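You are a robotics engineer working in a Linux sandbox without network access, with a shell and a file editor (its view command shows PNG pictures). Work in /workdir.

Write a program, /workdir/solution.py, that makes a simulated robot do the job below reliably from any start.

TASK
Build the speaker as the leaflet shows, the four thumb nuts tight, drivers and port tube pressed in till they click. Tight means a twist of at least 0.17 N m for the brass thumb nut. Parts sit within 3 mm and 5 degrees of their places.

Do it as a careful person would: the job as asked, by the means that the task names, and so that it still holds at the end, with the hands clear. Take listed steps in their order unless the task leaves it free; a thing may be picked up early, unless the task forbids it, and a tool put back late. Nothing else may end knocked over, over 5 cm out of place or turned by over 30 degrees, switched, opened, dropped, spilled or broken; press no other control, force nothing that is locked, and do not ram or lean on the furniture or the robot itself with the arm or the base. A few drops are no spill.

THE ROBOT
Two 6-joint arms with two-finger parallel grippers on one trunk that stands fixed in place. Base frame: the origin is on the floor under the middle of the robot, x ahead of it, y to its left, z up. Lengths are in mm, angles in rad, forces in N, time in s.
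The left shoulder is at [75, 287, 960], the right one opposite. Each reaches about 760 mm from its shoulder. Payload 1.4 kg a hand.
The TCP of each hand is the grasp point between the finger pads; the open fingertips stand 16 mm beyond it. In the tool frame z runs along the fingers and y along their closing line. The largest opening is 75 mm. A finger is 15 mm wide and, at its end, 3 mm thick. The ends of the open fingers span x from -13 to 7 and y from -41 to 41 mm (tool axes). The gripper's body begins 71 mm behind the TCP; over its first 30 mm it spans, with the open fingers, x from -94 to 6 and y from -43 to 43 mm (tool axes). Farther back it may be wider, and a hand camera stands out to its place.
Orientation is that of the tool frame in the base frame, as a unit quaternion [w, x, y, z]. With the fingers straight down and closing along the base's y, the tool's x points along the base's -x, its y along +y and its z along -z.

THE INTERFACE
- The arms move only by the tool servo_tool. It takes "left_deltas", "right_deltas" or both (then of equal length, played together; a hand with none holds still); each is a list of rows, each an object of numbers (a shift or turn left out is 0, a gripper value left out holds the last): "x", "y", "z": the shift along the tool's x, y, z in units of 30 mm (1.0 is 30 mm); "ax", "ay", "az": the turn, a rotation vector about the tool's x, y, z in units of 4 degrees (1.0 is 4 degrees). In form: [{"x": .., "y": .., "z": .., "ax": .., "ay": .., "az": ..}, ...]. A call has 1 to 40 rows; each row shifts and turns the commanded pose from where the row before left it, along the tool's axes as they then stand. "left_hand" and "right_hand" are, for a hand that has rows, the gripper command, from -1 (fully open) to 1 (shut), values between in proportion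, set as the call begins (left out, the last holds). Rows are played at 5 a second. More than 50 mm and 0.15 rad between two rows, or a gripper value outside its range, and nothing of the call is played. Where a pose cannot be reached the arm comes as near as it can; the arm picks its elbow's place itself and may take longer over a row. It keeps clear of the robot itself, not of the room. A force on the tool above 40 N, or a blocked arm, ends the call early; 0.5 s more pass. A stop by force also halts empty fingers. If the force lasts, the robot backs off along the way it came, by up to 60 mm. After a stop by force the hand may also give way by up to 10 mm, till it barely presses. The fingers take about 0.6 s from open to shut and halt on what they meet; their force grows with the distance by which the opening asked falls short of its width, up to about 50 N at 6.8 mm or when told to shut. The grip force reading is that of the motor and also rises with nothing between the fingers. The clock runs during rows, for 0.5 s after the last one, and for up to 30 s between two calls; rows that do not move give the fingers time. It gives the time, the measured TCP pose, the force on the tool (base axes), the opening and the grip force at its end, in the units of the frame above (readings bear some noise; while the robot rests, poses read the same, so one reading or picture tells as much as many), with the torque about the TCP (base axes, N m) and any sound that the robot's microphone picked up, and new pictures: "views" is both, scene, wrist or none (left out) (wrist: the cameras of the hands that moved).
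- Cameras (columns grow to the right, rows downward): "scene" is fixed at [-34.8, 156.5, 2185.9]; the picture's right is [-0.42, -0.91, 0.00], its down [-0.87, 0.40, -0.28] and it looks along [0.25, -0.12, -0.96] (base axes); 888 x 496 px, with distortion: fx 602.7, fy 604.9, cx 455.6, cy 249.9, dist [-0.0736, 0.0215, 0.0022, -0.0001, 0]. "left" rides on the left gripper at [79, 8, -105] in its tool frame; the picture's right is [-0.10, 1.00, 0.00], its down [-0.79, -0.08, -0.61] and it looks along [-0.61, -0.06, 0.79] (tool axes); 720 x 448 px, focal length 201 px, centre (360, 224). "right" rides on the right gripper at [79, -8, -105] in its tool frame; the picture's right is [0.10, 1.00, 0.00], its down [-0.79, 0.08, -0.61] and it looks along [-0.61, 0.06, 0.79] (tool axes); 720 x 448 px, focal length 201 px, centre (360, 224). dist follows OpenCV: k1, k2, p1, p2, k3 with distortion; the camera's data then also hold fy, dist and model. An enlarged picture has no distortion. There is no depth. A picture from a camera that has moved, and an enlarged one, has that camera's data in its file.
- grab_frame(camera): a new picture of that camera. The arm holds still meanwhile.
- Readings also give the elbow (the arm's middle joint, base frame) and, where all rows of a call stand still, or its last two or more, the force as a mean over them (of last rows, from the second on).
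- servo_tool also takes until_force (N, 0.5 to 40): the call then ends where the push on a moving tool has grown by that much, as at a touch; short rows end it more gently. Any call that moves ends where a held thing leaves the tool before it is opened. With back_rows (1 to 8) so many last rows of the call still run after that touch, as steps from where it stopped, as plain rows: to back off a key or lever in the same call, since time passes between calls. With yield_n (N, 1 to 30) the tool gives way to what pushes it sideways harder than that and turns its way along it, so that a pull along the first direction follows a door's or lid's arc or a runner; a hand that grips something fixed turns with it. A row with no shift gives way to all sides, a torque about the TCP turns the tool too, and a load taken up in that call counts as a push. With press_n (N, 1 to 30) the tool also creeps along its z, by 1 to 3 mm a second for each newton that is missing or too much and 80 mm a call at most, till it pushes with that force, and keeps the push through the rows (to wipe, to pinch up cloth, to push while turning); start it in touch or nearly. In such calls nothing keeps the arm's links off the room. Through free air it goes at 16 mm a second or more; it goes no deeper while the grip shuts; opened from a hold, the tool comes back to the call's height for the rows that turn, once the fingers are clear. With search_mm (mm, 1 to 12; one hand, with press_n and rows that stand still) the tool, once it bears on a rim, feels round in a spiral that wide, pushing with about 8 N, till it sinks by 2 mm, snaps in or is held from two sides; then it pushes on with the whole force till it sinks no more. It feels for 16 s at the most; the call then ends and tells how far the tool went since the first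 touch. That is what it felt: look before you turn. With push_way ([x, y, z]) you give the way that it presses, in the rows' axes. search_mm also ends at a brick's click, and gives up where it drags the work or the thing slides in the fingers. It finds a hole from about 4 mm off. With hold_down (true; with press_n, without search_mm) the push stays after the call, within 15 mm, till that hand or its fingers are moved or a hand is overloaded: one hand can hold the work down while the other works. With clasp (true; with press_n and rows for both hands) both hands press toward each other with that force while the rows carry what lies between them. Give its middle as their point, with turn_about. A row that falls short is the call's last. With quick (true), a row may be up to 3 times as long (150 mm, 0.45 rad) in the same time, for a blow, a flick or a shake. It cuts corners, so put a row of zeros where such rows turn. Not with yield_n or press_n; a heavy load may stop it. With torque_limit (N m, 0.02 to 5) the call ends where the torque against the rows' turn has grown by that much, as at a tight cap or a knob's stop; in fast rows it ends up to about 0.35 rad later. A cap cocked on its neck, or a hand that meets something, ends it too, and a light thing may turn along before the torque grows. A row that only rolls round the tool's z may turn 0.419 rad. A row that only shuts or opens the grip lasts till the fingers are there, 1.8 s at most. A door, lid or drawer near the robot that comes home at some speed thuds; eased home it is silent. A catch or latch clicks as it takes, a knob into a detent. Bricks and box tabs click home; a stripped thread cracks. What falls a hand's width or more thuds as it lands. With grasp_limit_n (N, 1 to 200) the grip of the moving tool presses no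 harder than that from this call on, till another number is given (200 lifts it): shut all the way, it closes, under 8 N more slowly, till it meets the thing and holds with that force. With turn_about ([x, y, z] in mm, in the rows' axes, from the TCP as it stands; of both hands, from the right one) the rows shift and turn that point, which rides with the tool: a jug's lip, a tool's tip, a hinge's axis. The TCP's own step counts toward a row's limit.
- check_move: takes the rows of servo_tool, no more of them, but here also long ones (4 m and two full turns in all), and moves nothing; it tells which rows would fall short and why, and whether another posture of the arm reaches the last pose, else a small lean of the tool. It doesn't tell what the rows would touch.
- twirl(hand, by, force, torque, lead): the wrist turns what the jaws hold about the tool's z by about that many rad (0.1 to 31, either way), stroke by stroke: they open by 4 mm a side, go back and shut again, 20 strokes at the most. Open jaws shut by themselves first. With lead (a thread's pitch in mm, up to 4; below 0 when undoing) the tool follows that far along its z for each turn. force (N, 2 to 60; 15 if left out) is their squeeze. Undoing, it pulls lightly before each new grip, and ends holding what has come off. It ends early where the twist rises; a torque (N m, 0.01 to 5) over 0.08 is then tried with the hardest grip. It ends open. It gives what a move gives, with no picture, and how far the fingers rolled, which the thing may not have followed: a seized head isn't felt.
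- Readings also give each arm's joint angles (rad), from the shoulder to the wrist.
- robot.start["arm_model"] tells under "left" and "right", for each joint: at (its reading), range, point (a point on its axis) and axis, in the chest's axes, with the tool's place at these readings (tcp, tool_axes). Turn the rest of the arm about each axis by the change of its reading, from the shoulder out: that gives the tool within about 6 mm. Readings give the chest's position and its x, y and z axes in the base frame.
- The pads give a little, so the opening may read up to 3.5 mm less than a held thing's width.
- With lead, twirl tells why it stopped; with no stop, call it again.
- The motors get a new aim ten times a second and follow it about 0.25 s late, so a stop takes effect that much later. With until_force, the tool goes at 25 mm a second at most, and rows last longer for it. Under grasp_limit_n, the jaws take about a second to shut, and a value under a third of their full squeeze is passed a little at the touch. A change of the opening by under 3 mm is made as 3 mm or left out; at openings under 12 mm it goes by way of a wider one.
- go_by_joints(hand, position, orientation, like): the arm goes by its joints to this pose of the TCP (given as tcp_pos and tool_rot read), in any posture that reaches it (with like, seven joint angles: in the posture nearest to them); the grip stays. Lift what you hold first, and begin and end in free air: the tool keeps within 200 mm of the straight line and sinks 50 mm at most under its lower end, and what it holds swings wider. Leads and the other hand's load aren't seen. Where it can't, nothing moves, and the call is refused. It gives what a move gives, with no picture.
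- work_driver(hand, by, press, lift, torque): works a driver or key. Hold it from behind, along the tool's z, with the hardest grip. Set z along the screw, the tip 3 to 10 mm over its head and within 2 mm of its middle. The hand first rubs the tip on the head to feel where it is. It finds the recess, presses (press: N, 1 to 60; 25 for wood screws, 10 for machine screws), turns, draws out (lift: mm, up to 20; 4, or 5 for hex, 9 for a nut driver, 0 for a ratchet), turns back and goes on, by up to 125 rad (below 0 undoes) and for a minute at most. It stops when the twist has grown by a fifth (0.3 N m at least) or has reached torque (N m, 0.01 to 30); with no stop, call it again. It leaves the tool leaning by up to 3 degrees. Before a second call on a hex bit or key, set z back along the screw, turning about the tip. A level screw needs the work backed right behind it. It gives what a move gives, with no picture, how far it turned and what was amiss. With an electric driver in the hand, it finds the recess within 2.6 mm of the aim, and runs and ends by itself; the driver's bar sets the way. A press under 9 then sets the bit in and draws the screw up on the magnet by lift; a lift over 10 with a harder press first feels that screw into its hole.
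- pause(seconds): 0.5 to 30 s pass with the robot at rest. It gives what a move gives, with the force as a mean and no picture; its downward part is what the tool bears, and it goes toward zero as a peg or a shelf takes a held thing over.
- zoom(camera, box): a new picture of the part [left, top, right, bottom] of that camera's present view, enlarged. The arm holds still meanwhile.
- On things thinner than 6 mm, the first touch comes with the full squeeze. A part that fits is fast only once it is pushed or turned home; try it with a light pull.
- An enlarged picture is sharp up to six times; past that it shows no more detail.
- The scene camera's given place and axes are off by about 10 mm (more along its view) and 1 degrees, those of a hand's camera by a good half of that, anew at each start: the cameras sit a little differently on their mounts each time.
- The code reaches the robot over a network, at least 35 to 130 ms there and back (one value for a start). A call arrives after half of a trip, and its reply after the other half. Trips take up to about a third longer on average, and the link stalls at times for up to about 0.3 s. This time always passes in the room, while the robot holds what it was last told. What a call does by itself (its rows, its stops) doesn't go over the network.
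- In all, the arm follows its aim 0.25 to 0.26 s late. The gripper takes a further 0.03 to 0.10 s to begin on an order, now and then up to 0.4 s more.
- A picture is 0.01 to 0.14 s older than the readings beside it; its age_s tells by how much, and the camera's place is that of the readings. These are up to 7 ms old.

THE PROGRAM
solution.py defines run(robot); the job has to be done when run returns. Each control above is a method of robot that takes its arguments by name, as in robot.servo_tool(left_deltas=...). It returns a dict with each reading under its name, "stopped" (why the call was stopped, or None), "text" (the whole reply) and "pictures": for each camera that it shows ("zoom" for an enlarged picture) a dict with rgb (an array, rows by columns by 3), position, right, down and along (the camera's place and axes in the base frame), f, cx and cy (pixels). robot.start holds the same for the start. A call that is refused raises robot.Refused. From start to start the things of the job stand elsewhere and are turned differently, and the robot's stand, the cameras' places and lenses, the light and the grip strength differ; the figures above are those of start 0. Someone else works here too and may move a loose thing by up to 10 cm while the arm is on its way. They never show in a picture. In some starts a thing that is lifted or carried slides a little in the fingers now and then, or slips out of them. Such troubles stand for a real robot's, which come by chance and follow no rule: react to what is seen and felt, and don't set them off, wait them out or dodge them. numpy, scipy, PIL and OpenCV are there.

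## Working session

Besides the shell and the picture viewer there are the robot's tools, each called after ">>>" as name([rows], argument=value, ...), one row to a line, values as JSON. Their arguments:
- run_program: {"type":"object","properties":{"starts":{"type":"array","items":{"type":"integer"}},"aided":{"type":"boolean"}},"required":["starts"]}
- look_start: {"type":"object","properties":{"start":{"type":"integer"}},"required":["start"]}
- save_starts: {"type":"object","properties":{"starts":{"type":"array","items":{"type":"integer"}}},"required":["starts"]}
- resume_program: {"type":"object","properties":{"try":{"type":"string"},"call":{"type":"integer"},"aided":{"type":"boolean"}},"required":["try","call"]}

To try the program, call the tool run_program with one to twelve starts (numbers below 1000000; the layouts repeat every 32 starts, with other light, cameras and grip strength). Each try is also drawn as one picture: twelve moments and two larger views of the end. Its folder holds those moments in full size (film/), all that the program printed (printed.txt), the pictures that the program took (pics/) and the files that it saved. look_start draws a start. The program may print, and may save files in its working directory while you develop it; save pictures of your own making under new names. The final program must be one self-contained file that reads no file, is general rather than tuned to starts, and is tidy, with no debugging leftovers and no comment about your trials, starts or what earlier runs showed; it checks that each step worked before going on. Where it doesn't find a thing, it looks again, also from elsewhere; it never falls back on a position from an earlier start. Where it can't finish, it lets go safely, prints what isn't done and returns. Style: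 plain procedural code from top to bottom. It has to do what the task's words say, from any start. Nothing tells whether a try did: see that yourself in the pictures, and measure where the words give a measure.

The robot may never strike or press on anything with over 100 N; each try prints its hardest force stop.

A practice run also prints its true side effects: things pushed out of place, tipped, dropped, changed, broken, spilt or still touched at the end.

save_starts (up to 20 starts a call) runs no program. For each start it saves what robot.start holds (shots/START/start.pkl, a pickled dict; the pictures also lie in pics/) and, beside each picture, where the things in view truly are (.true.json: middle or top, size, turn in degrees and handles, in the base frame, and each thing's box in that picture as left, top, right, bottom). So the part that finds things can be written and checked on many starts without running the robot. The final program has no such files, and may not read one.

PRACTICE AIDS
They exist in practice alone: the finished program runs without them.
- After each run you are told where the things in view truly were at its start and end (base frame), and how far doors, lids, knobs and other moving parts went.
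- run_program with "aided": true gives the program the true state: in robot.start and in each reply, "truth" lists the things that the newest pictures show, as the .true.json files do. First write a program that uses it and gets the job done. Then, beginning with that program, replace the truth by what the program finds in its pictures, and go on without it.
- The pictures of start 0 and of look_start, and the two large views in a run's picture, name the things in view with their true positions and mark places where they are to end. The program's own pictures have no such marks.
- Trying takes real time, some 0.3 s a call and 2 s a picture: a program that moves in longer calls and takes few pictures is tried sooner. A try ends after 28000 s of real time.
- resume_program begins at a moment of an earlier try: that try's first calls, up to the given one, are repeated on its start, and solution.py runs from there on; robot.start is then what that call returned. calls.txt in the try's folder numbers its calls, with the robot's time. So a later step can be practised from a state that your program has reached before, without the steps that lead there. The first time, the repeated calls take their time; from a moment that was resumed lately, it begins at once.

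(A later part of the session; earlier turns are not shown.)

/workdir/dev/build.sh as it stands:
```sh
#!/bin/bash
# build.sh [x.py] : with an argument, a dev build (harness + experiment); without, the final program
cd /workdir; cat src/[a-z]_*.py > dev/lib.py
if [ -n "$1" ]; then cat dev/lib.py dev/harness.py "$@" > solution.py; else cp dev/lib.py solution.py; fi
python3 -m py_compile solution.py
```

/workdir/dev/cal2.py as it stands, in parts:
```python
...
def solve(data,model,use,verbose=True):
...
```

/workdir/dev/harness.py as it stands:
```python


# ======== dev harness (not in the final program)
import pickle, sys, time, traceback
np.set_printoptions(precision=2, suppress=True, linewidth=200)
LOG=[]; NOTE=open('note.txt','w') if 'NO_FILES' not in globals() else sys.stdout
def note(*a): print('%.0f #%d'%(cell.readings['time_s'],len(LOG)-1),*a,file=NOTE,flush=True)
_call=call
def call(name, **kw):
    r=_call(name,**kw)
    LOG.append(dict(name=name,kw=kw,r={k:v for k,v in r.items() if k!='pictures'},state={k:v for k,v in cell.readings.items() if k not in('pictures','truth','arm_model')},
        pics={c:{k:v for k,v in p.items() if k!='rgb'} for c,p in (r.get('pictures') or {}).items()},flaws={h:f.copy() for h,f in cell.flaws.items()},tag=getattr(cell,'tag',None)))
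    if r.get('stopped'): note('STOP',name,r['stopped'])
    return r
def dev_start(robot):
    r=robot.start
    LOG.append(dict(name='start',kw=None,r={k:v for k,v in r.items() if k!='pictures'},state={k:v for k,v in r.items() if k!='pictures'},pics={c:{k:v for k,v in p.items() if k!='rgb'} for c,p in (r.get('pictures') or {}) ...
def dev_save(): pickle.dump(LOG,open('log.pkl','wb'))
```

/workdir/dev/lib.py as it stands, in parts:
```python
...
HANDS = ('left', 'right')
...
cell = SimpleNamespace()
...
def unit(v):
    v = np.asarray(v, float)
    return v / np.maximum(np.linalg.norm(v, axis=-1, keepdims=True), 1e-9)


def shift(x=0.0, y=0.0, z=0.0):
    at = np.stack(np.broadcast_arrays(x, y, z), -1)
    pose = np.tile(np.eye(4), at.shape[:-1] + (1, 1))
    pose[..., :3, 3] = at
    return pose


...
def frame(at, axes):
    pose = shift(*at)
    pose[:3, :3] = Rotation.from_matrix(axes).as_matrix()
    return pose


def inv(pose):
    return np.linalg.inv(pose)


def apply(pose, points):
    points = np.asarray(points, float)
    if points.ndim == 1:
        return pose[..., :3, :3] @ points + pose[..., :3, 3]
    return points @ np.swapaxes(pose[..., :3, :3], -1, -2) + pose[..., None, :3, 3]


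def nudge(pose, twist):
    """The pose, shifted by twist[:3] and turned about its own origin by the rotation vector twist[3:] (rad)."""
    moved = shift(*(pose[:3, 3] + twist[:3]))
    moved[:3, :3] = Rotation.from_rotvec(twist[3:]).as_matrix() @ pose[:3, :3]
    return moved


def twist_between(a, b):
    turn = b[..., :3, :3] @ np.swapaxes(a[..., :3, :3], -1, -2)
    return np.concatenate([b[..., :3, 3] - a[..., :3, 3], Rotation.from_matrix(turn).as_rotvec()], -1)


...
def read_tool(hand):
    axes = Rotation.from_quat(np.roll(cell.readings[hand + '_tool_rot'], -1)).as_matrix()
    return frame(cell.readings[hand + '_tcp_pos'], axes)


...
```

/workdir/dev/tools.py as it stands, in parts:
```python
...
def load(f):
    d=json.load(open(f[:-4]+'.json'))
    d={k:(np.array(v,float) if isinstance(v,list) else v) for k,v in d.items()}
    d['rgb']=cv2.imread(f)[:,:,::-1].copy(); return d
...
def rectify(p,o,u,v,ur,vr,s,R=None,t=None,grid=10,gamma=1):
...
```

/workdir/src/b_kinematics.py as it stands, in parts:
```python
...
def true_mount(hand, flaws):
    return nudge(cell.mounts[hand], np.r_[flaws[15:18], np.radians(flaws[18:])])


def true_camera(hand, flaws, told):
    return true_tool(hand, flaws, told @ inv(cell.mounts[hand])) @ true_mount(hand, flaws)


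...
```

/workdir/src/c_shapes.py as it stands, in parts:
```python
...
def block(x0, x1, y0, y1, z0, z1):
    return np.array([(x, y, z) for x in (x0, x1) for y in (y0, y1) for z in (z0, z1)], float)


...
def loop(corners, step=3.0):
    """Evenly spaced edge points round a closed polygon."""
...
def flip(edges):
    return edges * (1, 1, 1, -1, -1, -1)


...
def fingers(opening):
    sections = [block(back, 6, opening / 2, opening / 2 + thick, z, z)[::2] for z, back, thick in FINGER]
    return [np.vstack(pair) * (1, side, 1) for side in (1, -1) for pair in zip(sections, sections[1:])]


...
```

View /workdir/dev/a.png

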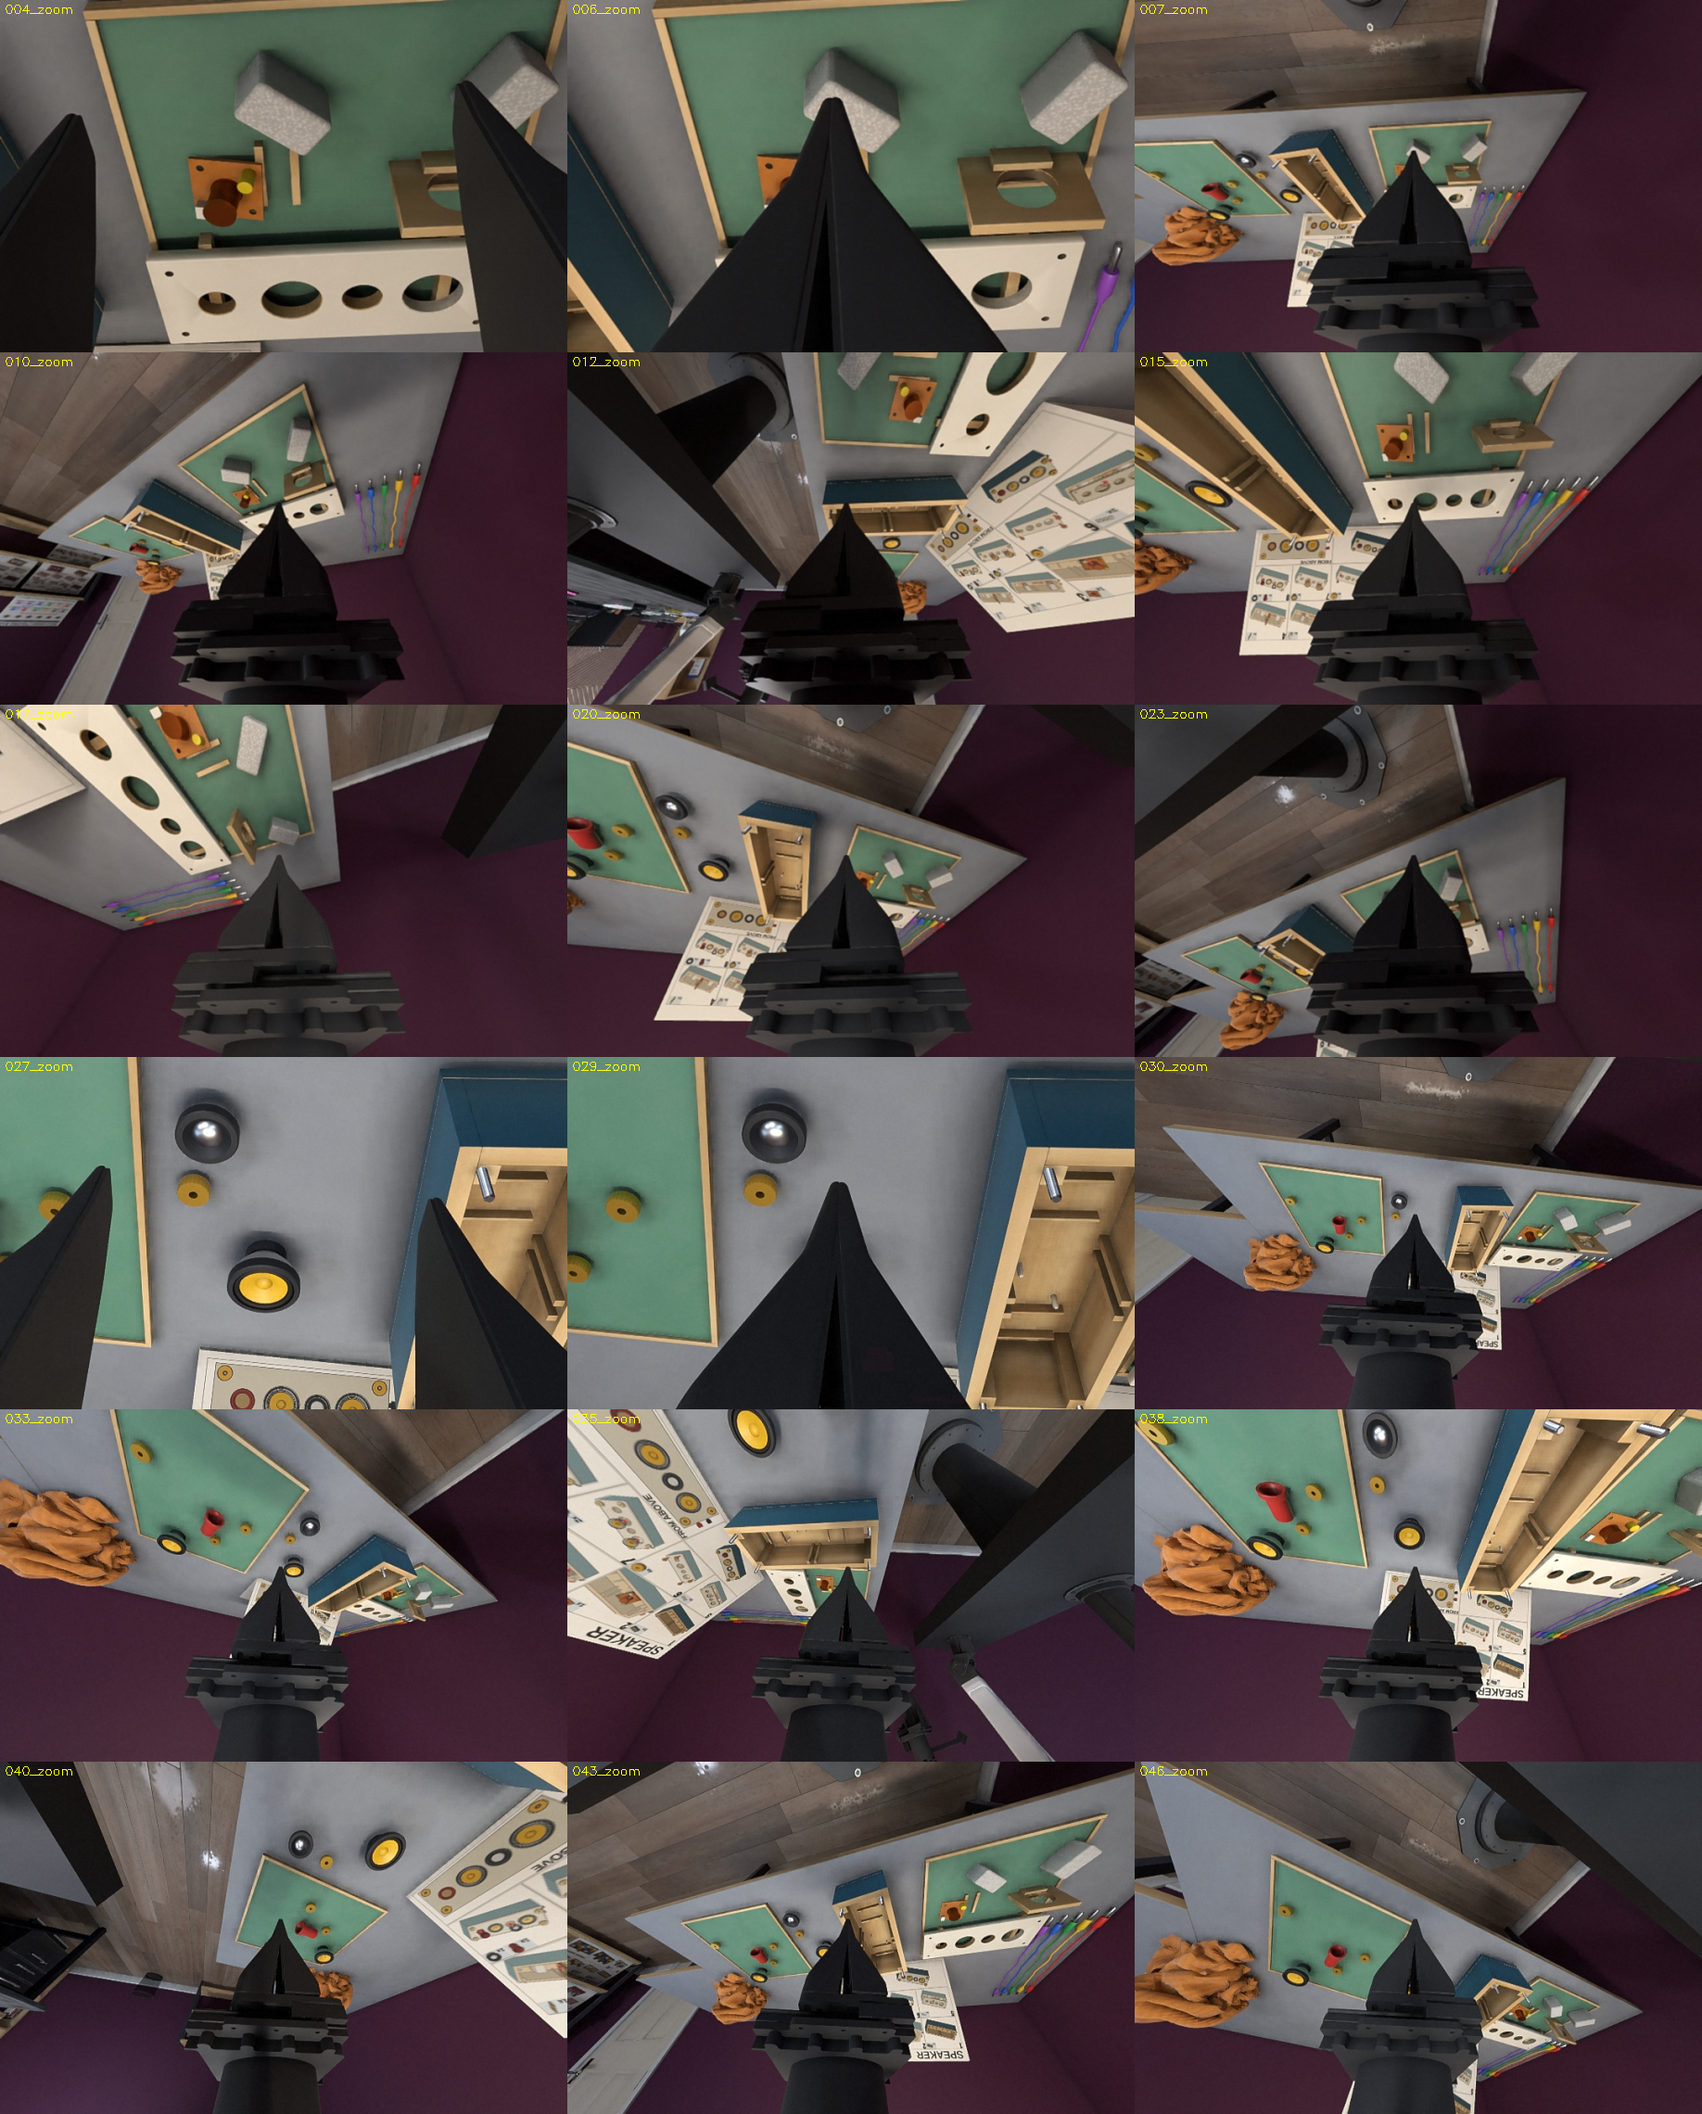

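```bash
cd /workdir/dev; cat > rp.py <<'E'
import pickle,glob,cv2,numpy as np
import lib
from lib import *
np.set_printoptions(precision=2, suppress=True, linewidth=220)
def log(run):
    run=sorted(glob.glob(f'/workdir/runs/{run}*'))[-1]
    L=pickle.load(open(run+'/log.pkl','rb'))
    files=sorted(f for f in glob.glob(run+'/pics/*.png') if not f.split('/')[-1].startswith('000'))
    E=[(i,e) for i,e in enumerate(L) if i and e['pics']]
    files=files[-len(E):] if E else []
    for (i,e),f in zip(E,files): e['file']=f; e['i']=i
    return L,[e for i,e in E]
def picture(e):
    p=dict(list(e['pics'].values())[0]); p['rgb']=cv2.imread(e['file'])[:,:,::-1].copy(); return p
def cam(p): return frame(p['position'],np.c_[p['right'],p['down'],p['along']])
def mounts(L):
    cell.readings=dict(L[0]['state']); return {h:inv(read_tool(h))@cam(L[0]['pics'][h]) for h in HANDS}
E
cat > t.py <<'E'
from rp import *
import tools
ims=[]
for run in ('012_start0','012_start21','012_start24'):
    L,E=log(run); M=mounts(L)
    for h,e,ec in (('left',E[0],E[1]),('right',E[9],E[10])):
        p=picture(e); pc=picture(ec); w=e['state'][h+'_width']
        def tips(p):
            g=cv2.GaussianBlur(p['rgb'].max(2),(0,0),1); d=(g<52).astype('uint8'); d=cv2.morphologyEx(d,cv2.MORPH_OPEN,np.ones((3,3)))
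            n,lab=cv2.connectedComponents(d); out=[]
            for k in set(lab[-1])-{0}:
                ys,xs=np.nonzero(lab==k)
                if len(ys)>5000: m=ys<ys.min()+3; out.append((xs[m].mean()+.5,ys.min()))
            return np.array(sorted(out))
        t=tips(p); tc=tips(pc)
        if len(t)!=2: print('skip',t); continue
        P=np.array([(6,-w/2-.8,16),(6,w/2+.8,16),(6,0,16)])
        def res(x):
            l=apply(inv(nudge(M[h],np.r_[x,0,0,0])),P); return (l[:,:2]/l[:,2:]*p['f']+[p['cx'],p['cy']]-np.vstack([t,tc])).ravel()
        r=least_squares(res,np.zeros(3)); print(run,h,w,ec['state'][h+'_width'],r.x,r.fun)
        T=nudge(M[h],np.r_[r.x,0,0,0]); R,c=T[:3,:3],T[:3,3]
        a=tools.rectify(p,[6,w/2,0],[0,1,0],[0,0,1],(-6,16),(-25,20),8,R,c,grid=5,gamma=.6)
        b=tools.rectify(p,[6,-w/2,0],[0,-1,0],[0,0,1],(-6,16),(-25,20),8,R,c,grid=5,gamma=.6)
        a2=tools.rectify(pc,[6,0,0],[0,1,0],[0,0,1],(-14,14),(-25,20),8,R,c,grid=5,gamma=.6)
        d=tools.rectify(p,[0,w/2,0],[1,0,0],[0,0,1],(-38,10),(-25,20),8,R,c,grid=5,gamma=.6)
        ims.append(np.hstack([a,b,a2,d]))
cv2.imwrite('a.png',np.vstack([np.hstack(ims[i:i+2]) for i in (0,2)]))
E
python3 t.py
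```

```text
012_start0 left 74.9 0.0 [-0.56 -3.04  1.57] [ 0.1  -0.1   0.12  0.23 -0.22 -0.14]
012_start0 right 74.9 0.0 [-21.27  -2.78  31.  ] [-20.62 -16.43 -26.51  28.06  47.01 -10.62]
012_start21 left 74.9 0.0 [-5.66 -7.62  4.01] [-0.08  0.04 -0.05  0.4   0.13 -0.45]
012_start21 right 74.9 0.0 [-2.9   3.47  6.49] [-0.22 -1.07 -0.41  0.88  0.63  0.23]
012_start24 left 75.0 0.0 [-21.56   3.2   21.22] [  9.85   3.88   8.55  -2.46 -18.38  -1.29]
012_start24 right 75.0 0.0 [ 0.96  3.4  -4.14] [-0.23  2.    0.16 -2.57  0.08  0.5 ]
```

View /workdir/dev/a.png

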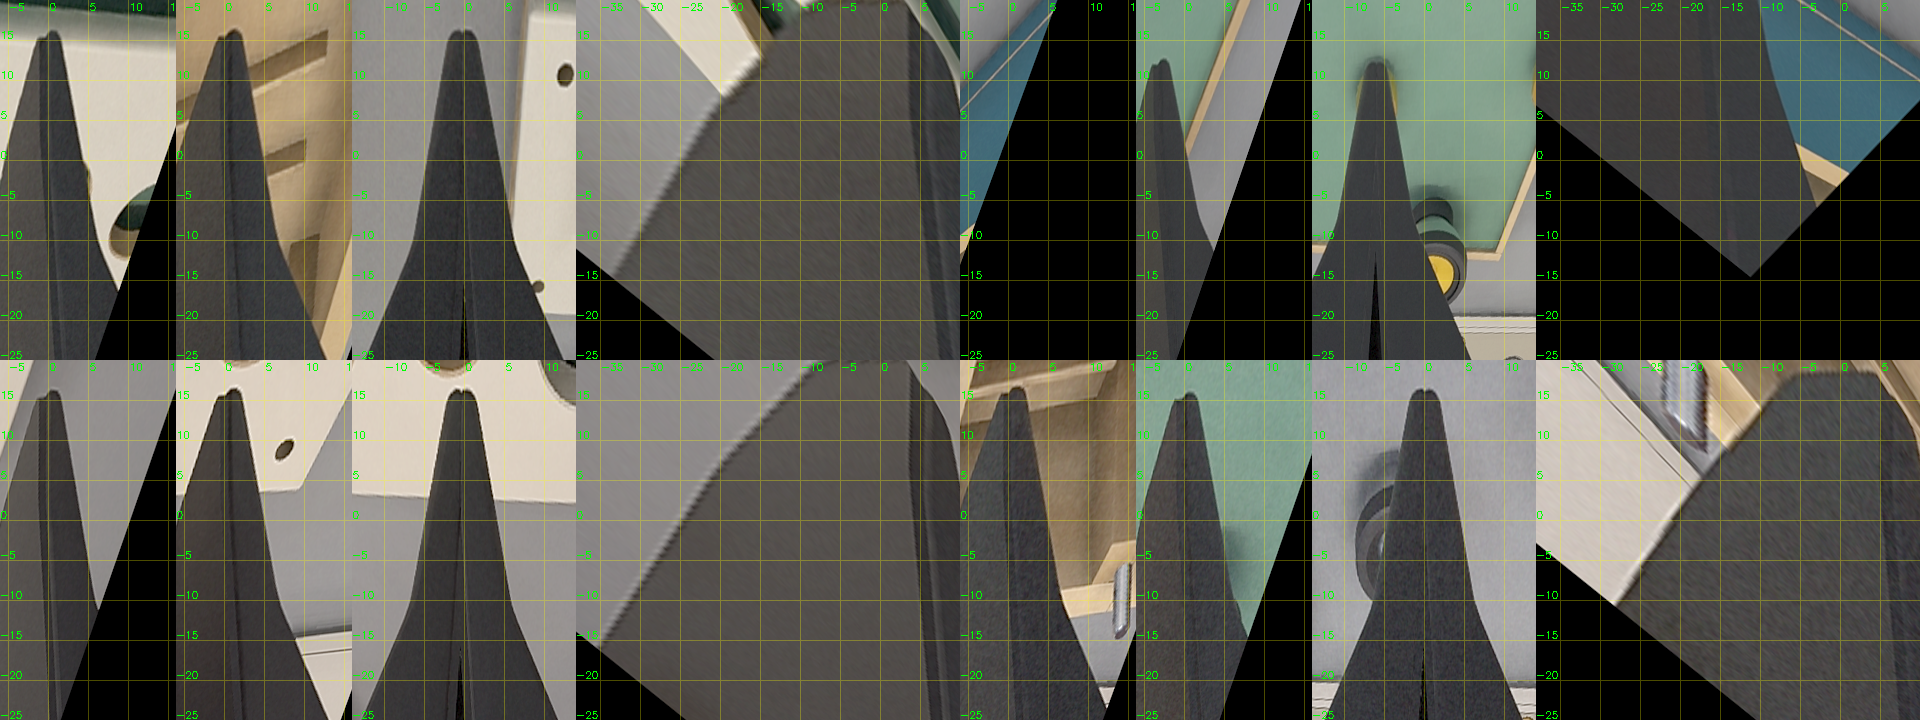

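```bash
cd /workdir; cat > src/f_seeing.py <<'E'
# ---------------------------------------------------------------- pictures and edge fitting
# A shade mixes the logarithms of red, green and blue. Going along an edge, its shade is higher on the left.

SHADES = {'wood': (1.5, 0, -1.0), 'light': (0.33, 0.34, 0.33), 'dark': (-0.33, -0.34, -0.33), 'green': (-1.0, 1.5, -0.5),
          'white': (0, 0.3, 0.7), 'orange': (1.2, -0.7, -0.5), 'yellow': (0.3, 0.4, -0.7), 'red': (0.9, -0.9, 0), 'grey': (1.0, -1.0, 0.6)}
PICTURE = np.array([720, 448])


def to_pixels(view, points):
    local = apply(inv(view.pose), points)
    return local[..., :2] / np.maximum(local[..., 2:], 1.0) * view.f + view.centre


def on_plane(view, pixels, z):
    rays = np.c_[(pixels - view.centre) / view.f, np.ones(len(pixels))] @ view.pose[:3, :3].T
    return view.pose[:3, 3] + rays * (z - view.pose[2, 3]) / np.minimum(rays[:, 2:], -0.02)


def camera_of(picture):
    return frame(picture['position'], np.c_[picture['right'], picture['down'], picture['along']])


def make_view(hand, picture, opening):
    view = SimpleNamespace(hand=hand, opening=opening, told=camera_of(picture), f=picture['f'], shades={},
                           centre=np.array([picture['cx'], picture['cy']]), log=np.log(picture['rgb'].astype('float32') + 12))
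    locate_view(view)
    return view


def locate_view(view):
    """Give a view its true pose, and mask what the hand hides."""
    flaws = cell.flaws[view.hand]
    view.pose = true_mount(view.hand, flaws)
    hidden = np.zeros(PICTURE[::-1], 'uint8')
    for solid in fingers(view.opening) + [block(-96, 12, -75, 75, -85, -59)]:
        cv2.fillConvexPoly(hidden, cv2.convexHull(to_pixels(view, solid).astype('int32')), 1)
    view.free = 1 - cv2.dilate(hidden, np.ones((2 * int(2.5 + view.f / 250) + 1,) * 2))
    view.pose = true_camera(view.hand, flaws, view.told)


def shade(view, name, blur=1):
    if (name, blur) not in view.shades:
        view.shades[name, blur] = cv2.GaussianBlur(view.log @ np.float32(SHADES[name]), (0, 0), blur)
    return view.shades[name, blur]


def lookup(image, pixels):
    x, y = (np.clip(pixels[..., k], 0, PICTURE[k] - 1).astype('int32') for k in (0, 1))
    return image[y, x]


def in_sight(view, pixels):
    return ((pixels > 3) & (pixels < PICTURE - 3)).all(-1) & (lookup(view.free, pixels) > 0)


def crossings(points, eye, solid, inset):
    """Where the lines from the points (0) to the eye (1) enter and leave a solid."""
    planes = ConvexHull(solid).equations
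    outside = points @ planes[:, :3].T + planes[:, 3] + inset
    rate = (eye - points) @ planes[:, :3].T + 1e-9
    return np.where(rate < 0, -outside / rate, -np.inf).max(1), np.where(rate > 0, -outside / rate, np.inf).min(1)


def unhidden(points, eye, solids):
    seen = np.ones(len(points), bool)
    for solid in solids:
        enter, leave = crossings(points, eye, solid, 0.5)
        seen &= np.maximum(enter, 0) > np.minimum(leave, 1)
    return seen


def outline(solids, eye, step=2.0):
    """The edge points at which the solids, taken together, stand out against their background."""
    along = unit(np.vstack(solids).mean(0) - eye)
    right = unit(np.cross(along, (0.31, 0.53, 0.79)))
    parts = []
    for solid in solids:
        flat = (solid - eye) @ np.c_[right, np.cross(right, along)] / np.maximum((solid - eye) @ along, 5)[:, None]
        edges = loop(solid[ConvexHull(flat, qhull_options='QJ').vertices], step)
        for other in solids:
            if other is not solid:
                edges = edges[np.greater(*crossings(edges[:, :3], eye, other, 0.1))]
        parts.append(edges)
    return np.vstack(parts)


def visible_edges(view, kind, pose, screens):
    """A thing's edge points that this view should show, by shade, in the thing's frame."""
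    eye = apply(inv(pose), view.pose[:3, 3])
    solids = kind.solids + [apply(inv(pose), solid) for solid in screens]
    groups = kind.edges(eye)
    points = np.vstack([edges[:, :3] for _, edges in groups])
    seen = in_sight(view, to_pixels(view, apply(pose, points))) & unhidden(points, eye, solids)
    ends = np.cumsum([len(edges) for _, edges in groups])
    return [(name, edges[keep]) for (name, edges), keep in zip(groups, np.split(seen, ends)) if keep.any()]


def edge_pixels(view, pose, edges):
    points = apply(pose, edges[:, :3])
    pixels = to_pixels(view, points)
    along = unit(to_pixels(view, points + 0.2 * edges[:, 3:] @ pose[:3, :3].T) - pixels)
    return points, pixels, np.c_[-along[:, 1], along[:, 0]]


def match_edges(view, pose, groups, reach):
    """Rows of: the edge point, the pixel at which its edge was found, the edge's normal, and its strength."""
    steps = np.arange(-reach - 1.5, reach + 1.6, 0.5)
    found = [np.zeros((0, 8))]
    for name, edges in groups:
        _, pixels, normals = edge_pixels(view, pose, edges)
        across = pixels[:, None] + steps[:, None] * normals[:, None]
        profile = ndimage.map_coordinates(shade(view, name), [across[..., 1] - 0.5, across[..., 0] - 0.5], order=1, mode='nearest')
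        drop = (profile[:, :-4] - profile[:, 4:]) * in_sight(view, across[:, 2:-2])
        appeal = np.minimum(drop, 0.15 + 0.2 * drop) * np.exp(-0.5 * (steps[2:-2] / reach) ** 2)
        best = np.argmax(appeal[:, 1:-1], 1) + 1
        before, peak, after = (drop[np.arange(len(best)), best + k] for k in (-1, 0, 1))
        offset = steps[best + 2] + 0.5 * np.clip(0.5 * (before - after) / np.minimum(before - 2 * peak + after, -1e-9), -1, 1)
        found.append(np.c_[edges[:, :3], pixels + offset[:, None] * normals, normals, np.clip(peak / 0.08, 0, 1)])
    return np.vstack(found)


def fit(views, kind, start, prior, spread, screens=(), reaches=(8, 5, 3, 2)):
    """Bring a thing's edges onto those in the pictures. The spread (mm, degrees) holds the pose near the prior."""
    pose, firm = start, np.diag(1 / np.r_[spread[:3], np.radians(spread[3:])] ** 2)
    grains = [max(1.0, 0.3 * view.f / np.linalg.norm(start[:3, 3] - view.pose[:3, 3])) for view in views]
    for turn, reach in enumerate(reaches):
        if turn in (0, len(reaches) - 2):
            groups = [visible_edges(view, kind, pose, screens) for view in views]
        matches = [match_edges(view, pose, group, reach * grain) for view, group, grain in zip(views, groups, grains)]
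        strength = np.concatenate([found[:, 7] for found in matches])
        for _ in range(4):
            misses, slopes = [], []
            for view, found, grain in zip(views, matches, grains):
                points, normals = apply(pose, found[:, :3]), found[:, 5:7]
                local = apply(inv(view.pose), points)
                pull = np.c_[normals, -(normals * local[:, :2]).sum(1) / local[:, 2]] * view.f / local[:, 2:] @ view.pose[:3, :3].T
                misses.append(((found[:, 3:5] - to_pixels(view, points)) * normals).sum(1) / grain)
                slopes.append(np.c_[pull, np.cross(points - pose[:3, 3], pull)] / grain)
            miss, slope = np.concatenate(misses), np.vstack(slopes)
            weight = strength / (1 + (miss / (0.3 * reach)) ** 2) ** 2 / 2
            info = slope.T * weight @ slope
            pose = nudge(pose, np.linalg.solve(info + firm, slope.T * weight @ miss + firm @ twist_between(pose, prior)))
    good = strength * np.exp(-(miss / 1.2) ** 4)
    return SimpleNamespace(pose=pose, info=info, count=good.sum(), share=good.sum() / (len(good) + 5))


def search(views, kind, guesses, span, screens=(), keep=3):
    """Shift each guess over the table's plane; return the poses whose edges agree best with the pictures."""
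    grid = np.mgrid[-1:1:21j, -1:1:21j, 0:1].reshape(3, -1).T * span
    ranked = []
    for pose in guesses:
        score, count = np.zeros(len(grid)), 8
        for view in views:
            blur = int(np.clip(round(span / 14 * view.f / np.linalg.norm(pose[:3, 3] - view.pose[:3, 3])), 1, 9))
            for name, edges in visible_edges(view, kind, pose, screens):
                points, _, normals = edge_pixels(view, pose, edges[::2])
                pixels = to_pixels(view, points + grid[:, None])
                inner, outer = pixels - blur * normals, pixels + blur * normals
                drop = lookup(shade(view, name, blur), inner) - lookup(shade(view, name, blur), outer)
                score += (np.clip(drop, -0.2, 0.2) * in_sight(view, inner) * in_sight(view, outer)).sum(1)
                count += len(points)
        ranked.append((score.max() / count, shift(*grid[score.argmax()]) @ pose))
    return [pose for _, pose in sorted(ranked, key=lambda entry: -entry[0])[:keep]]


E
cat >> src/c_shapes.py <<'E'
def fingertip_edges(opening):
    """The outline of both fingertips as the hand's own camera sees it."""
    corners = np.array([(6, 14, -25), (6, 7.6, -10), (6, 3.3, 15.2), (6, 2.6, 16), (6, 0.4, 15.7), (-4, 0, 15.7), (-25, 0, -7)])
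    edges = loop(corners + (0, opening / 2, 0), 0.7)
    edges = edges[:np.argmin(np.linalg.norm(edges[:, :3] - corners[-1] - (0, opening / 2, 0), axis=1))]
    return np.vstack([flip(edges), edges * (1, -1, 1, 1, -1, 1)])


E
cd dev; ./build.sh; cat > t.py <<'E'
from rp import *
import tools
ims=[]
for run,h,k in (('012_start0','left',0),('012_start21','left',0),('012_start21','right',9),('012_start24','right',9)):
        L,E=log(run); M=mounts(L); e=E[k]
        p=picture(e); w=e['state'][h+'_width']
        def tips(p):
            g=cv2.GaussianBlur(p['rgb'].max(2),(0,0),1); d=(g<52).astype('uint8'); d=cv2.morphologyEx(d,cv2.MORPH_OPEN,np.ones((3,3)))
            n,lab=cv2.connectedComponents(d); out=[]
            for k in set(lab[-1])-{0}:
                ys,xs=np.nonzero(lab==k)
                if len(ys)>5000: m=ys<ys.min()+3; out.append((xs[m].mean()+.5,ys.min()))
            return np.array(sorted(out))
        t=tips(p)
        P=np.array([(6,-w/2-2.1,16),(6,w/2+2.1,16)])
        def res(x):
            l=apply(inv(nudge(M[h],np.r_[x,0,0,0])),P); return (l[:,:2]/l[:,2:]*p['f']+[p['cx'],p['cy']]-t).ravel()
        r=least_squares(res,np.zeros(3)); print(run,h,w,r.x,r.fun)
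        T=nudge(M[h],np.r_[r.x,0,0,0]); R,c=T[:3,:3],T[:3,3]
        a=tools.rectify(p,[6,w/2,0],[0,1,0],[0,0,1],(-6,16),(-25,20),8,R,c,grid=5,gamma=.6)
        d=tools.rectify(p,[0,w/2,0],[1,0,0],[0,0,1],(-38,10),(-25,20),8,R,c,grid=5,gamma=.6)
        d2=tools.rectify(p,[0,-w/2,0],[1,0,0],[0,0,1],(-38,10),(-25,20),8,R,c,grid=5,gamma=.6)
        ims.append(np.hstack([a,d,d2]))
cv2.imwrite('a.png',np.vstack([np.hstack(ims[i:i+2]) for i in (0,2)]))
E
python3 t.py
```

```text
012_start0 left 74.9 [ 1.92 -2.9  -2.46] [-0.01 -0.17  0.01  0.17]
012_start21 left 74.9 [-3.4  -7.59  0.03] [-0.02 -0.18  0.02  0.18]
012_start21 right 74.9 [-0.5   3.27  2.64] [ 0.08 -0.96 -0.08  0.99]
012_start24 right 75.0 [ 3.52  3.24 -8.35] [-0.19  2.25  0.2  -2.32]
```

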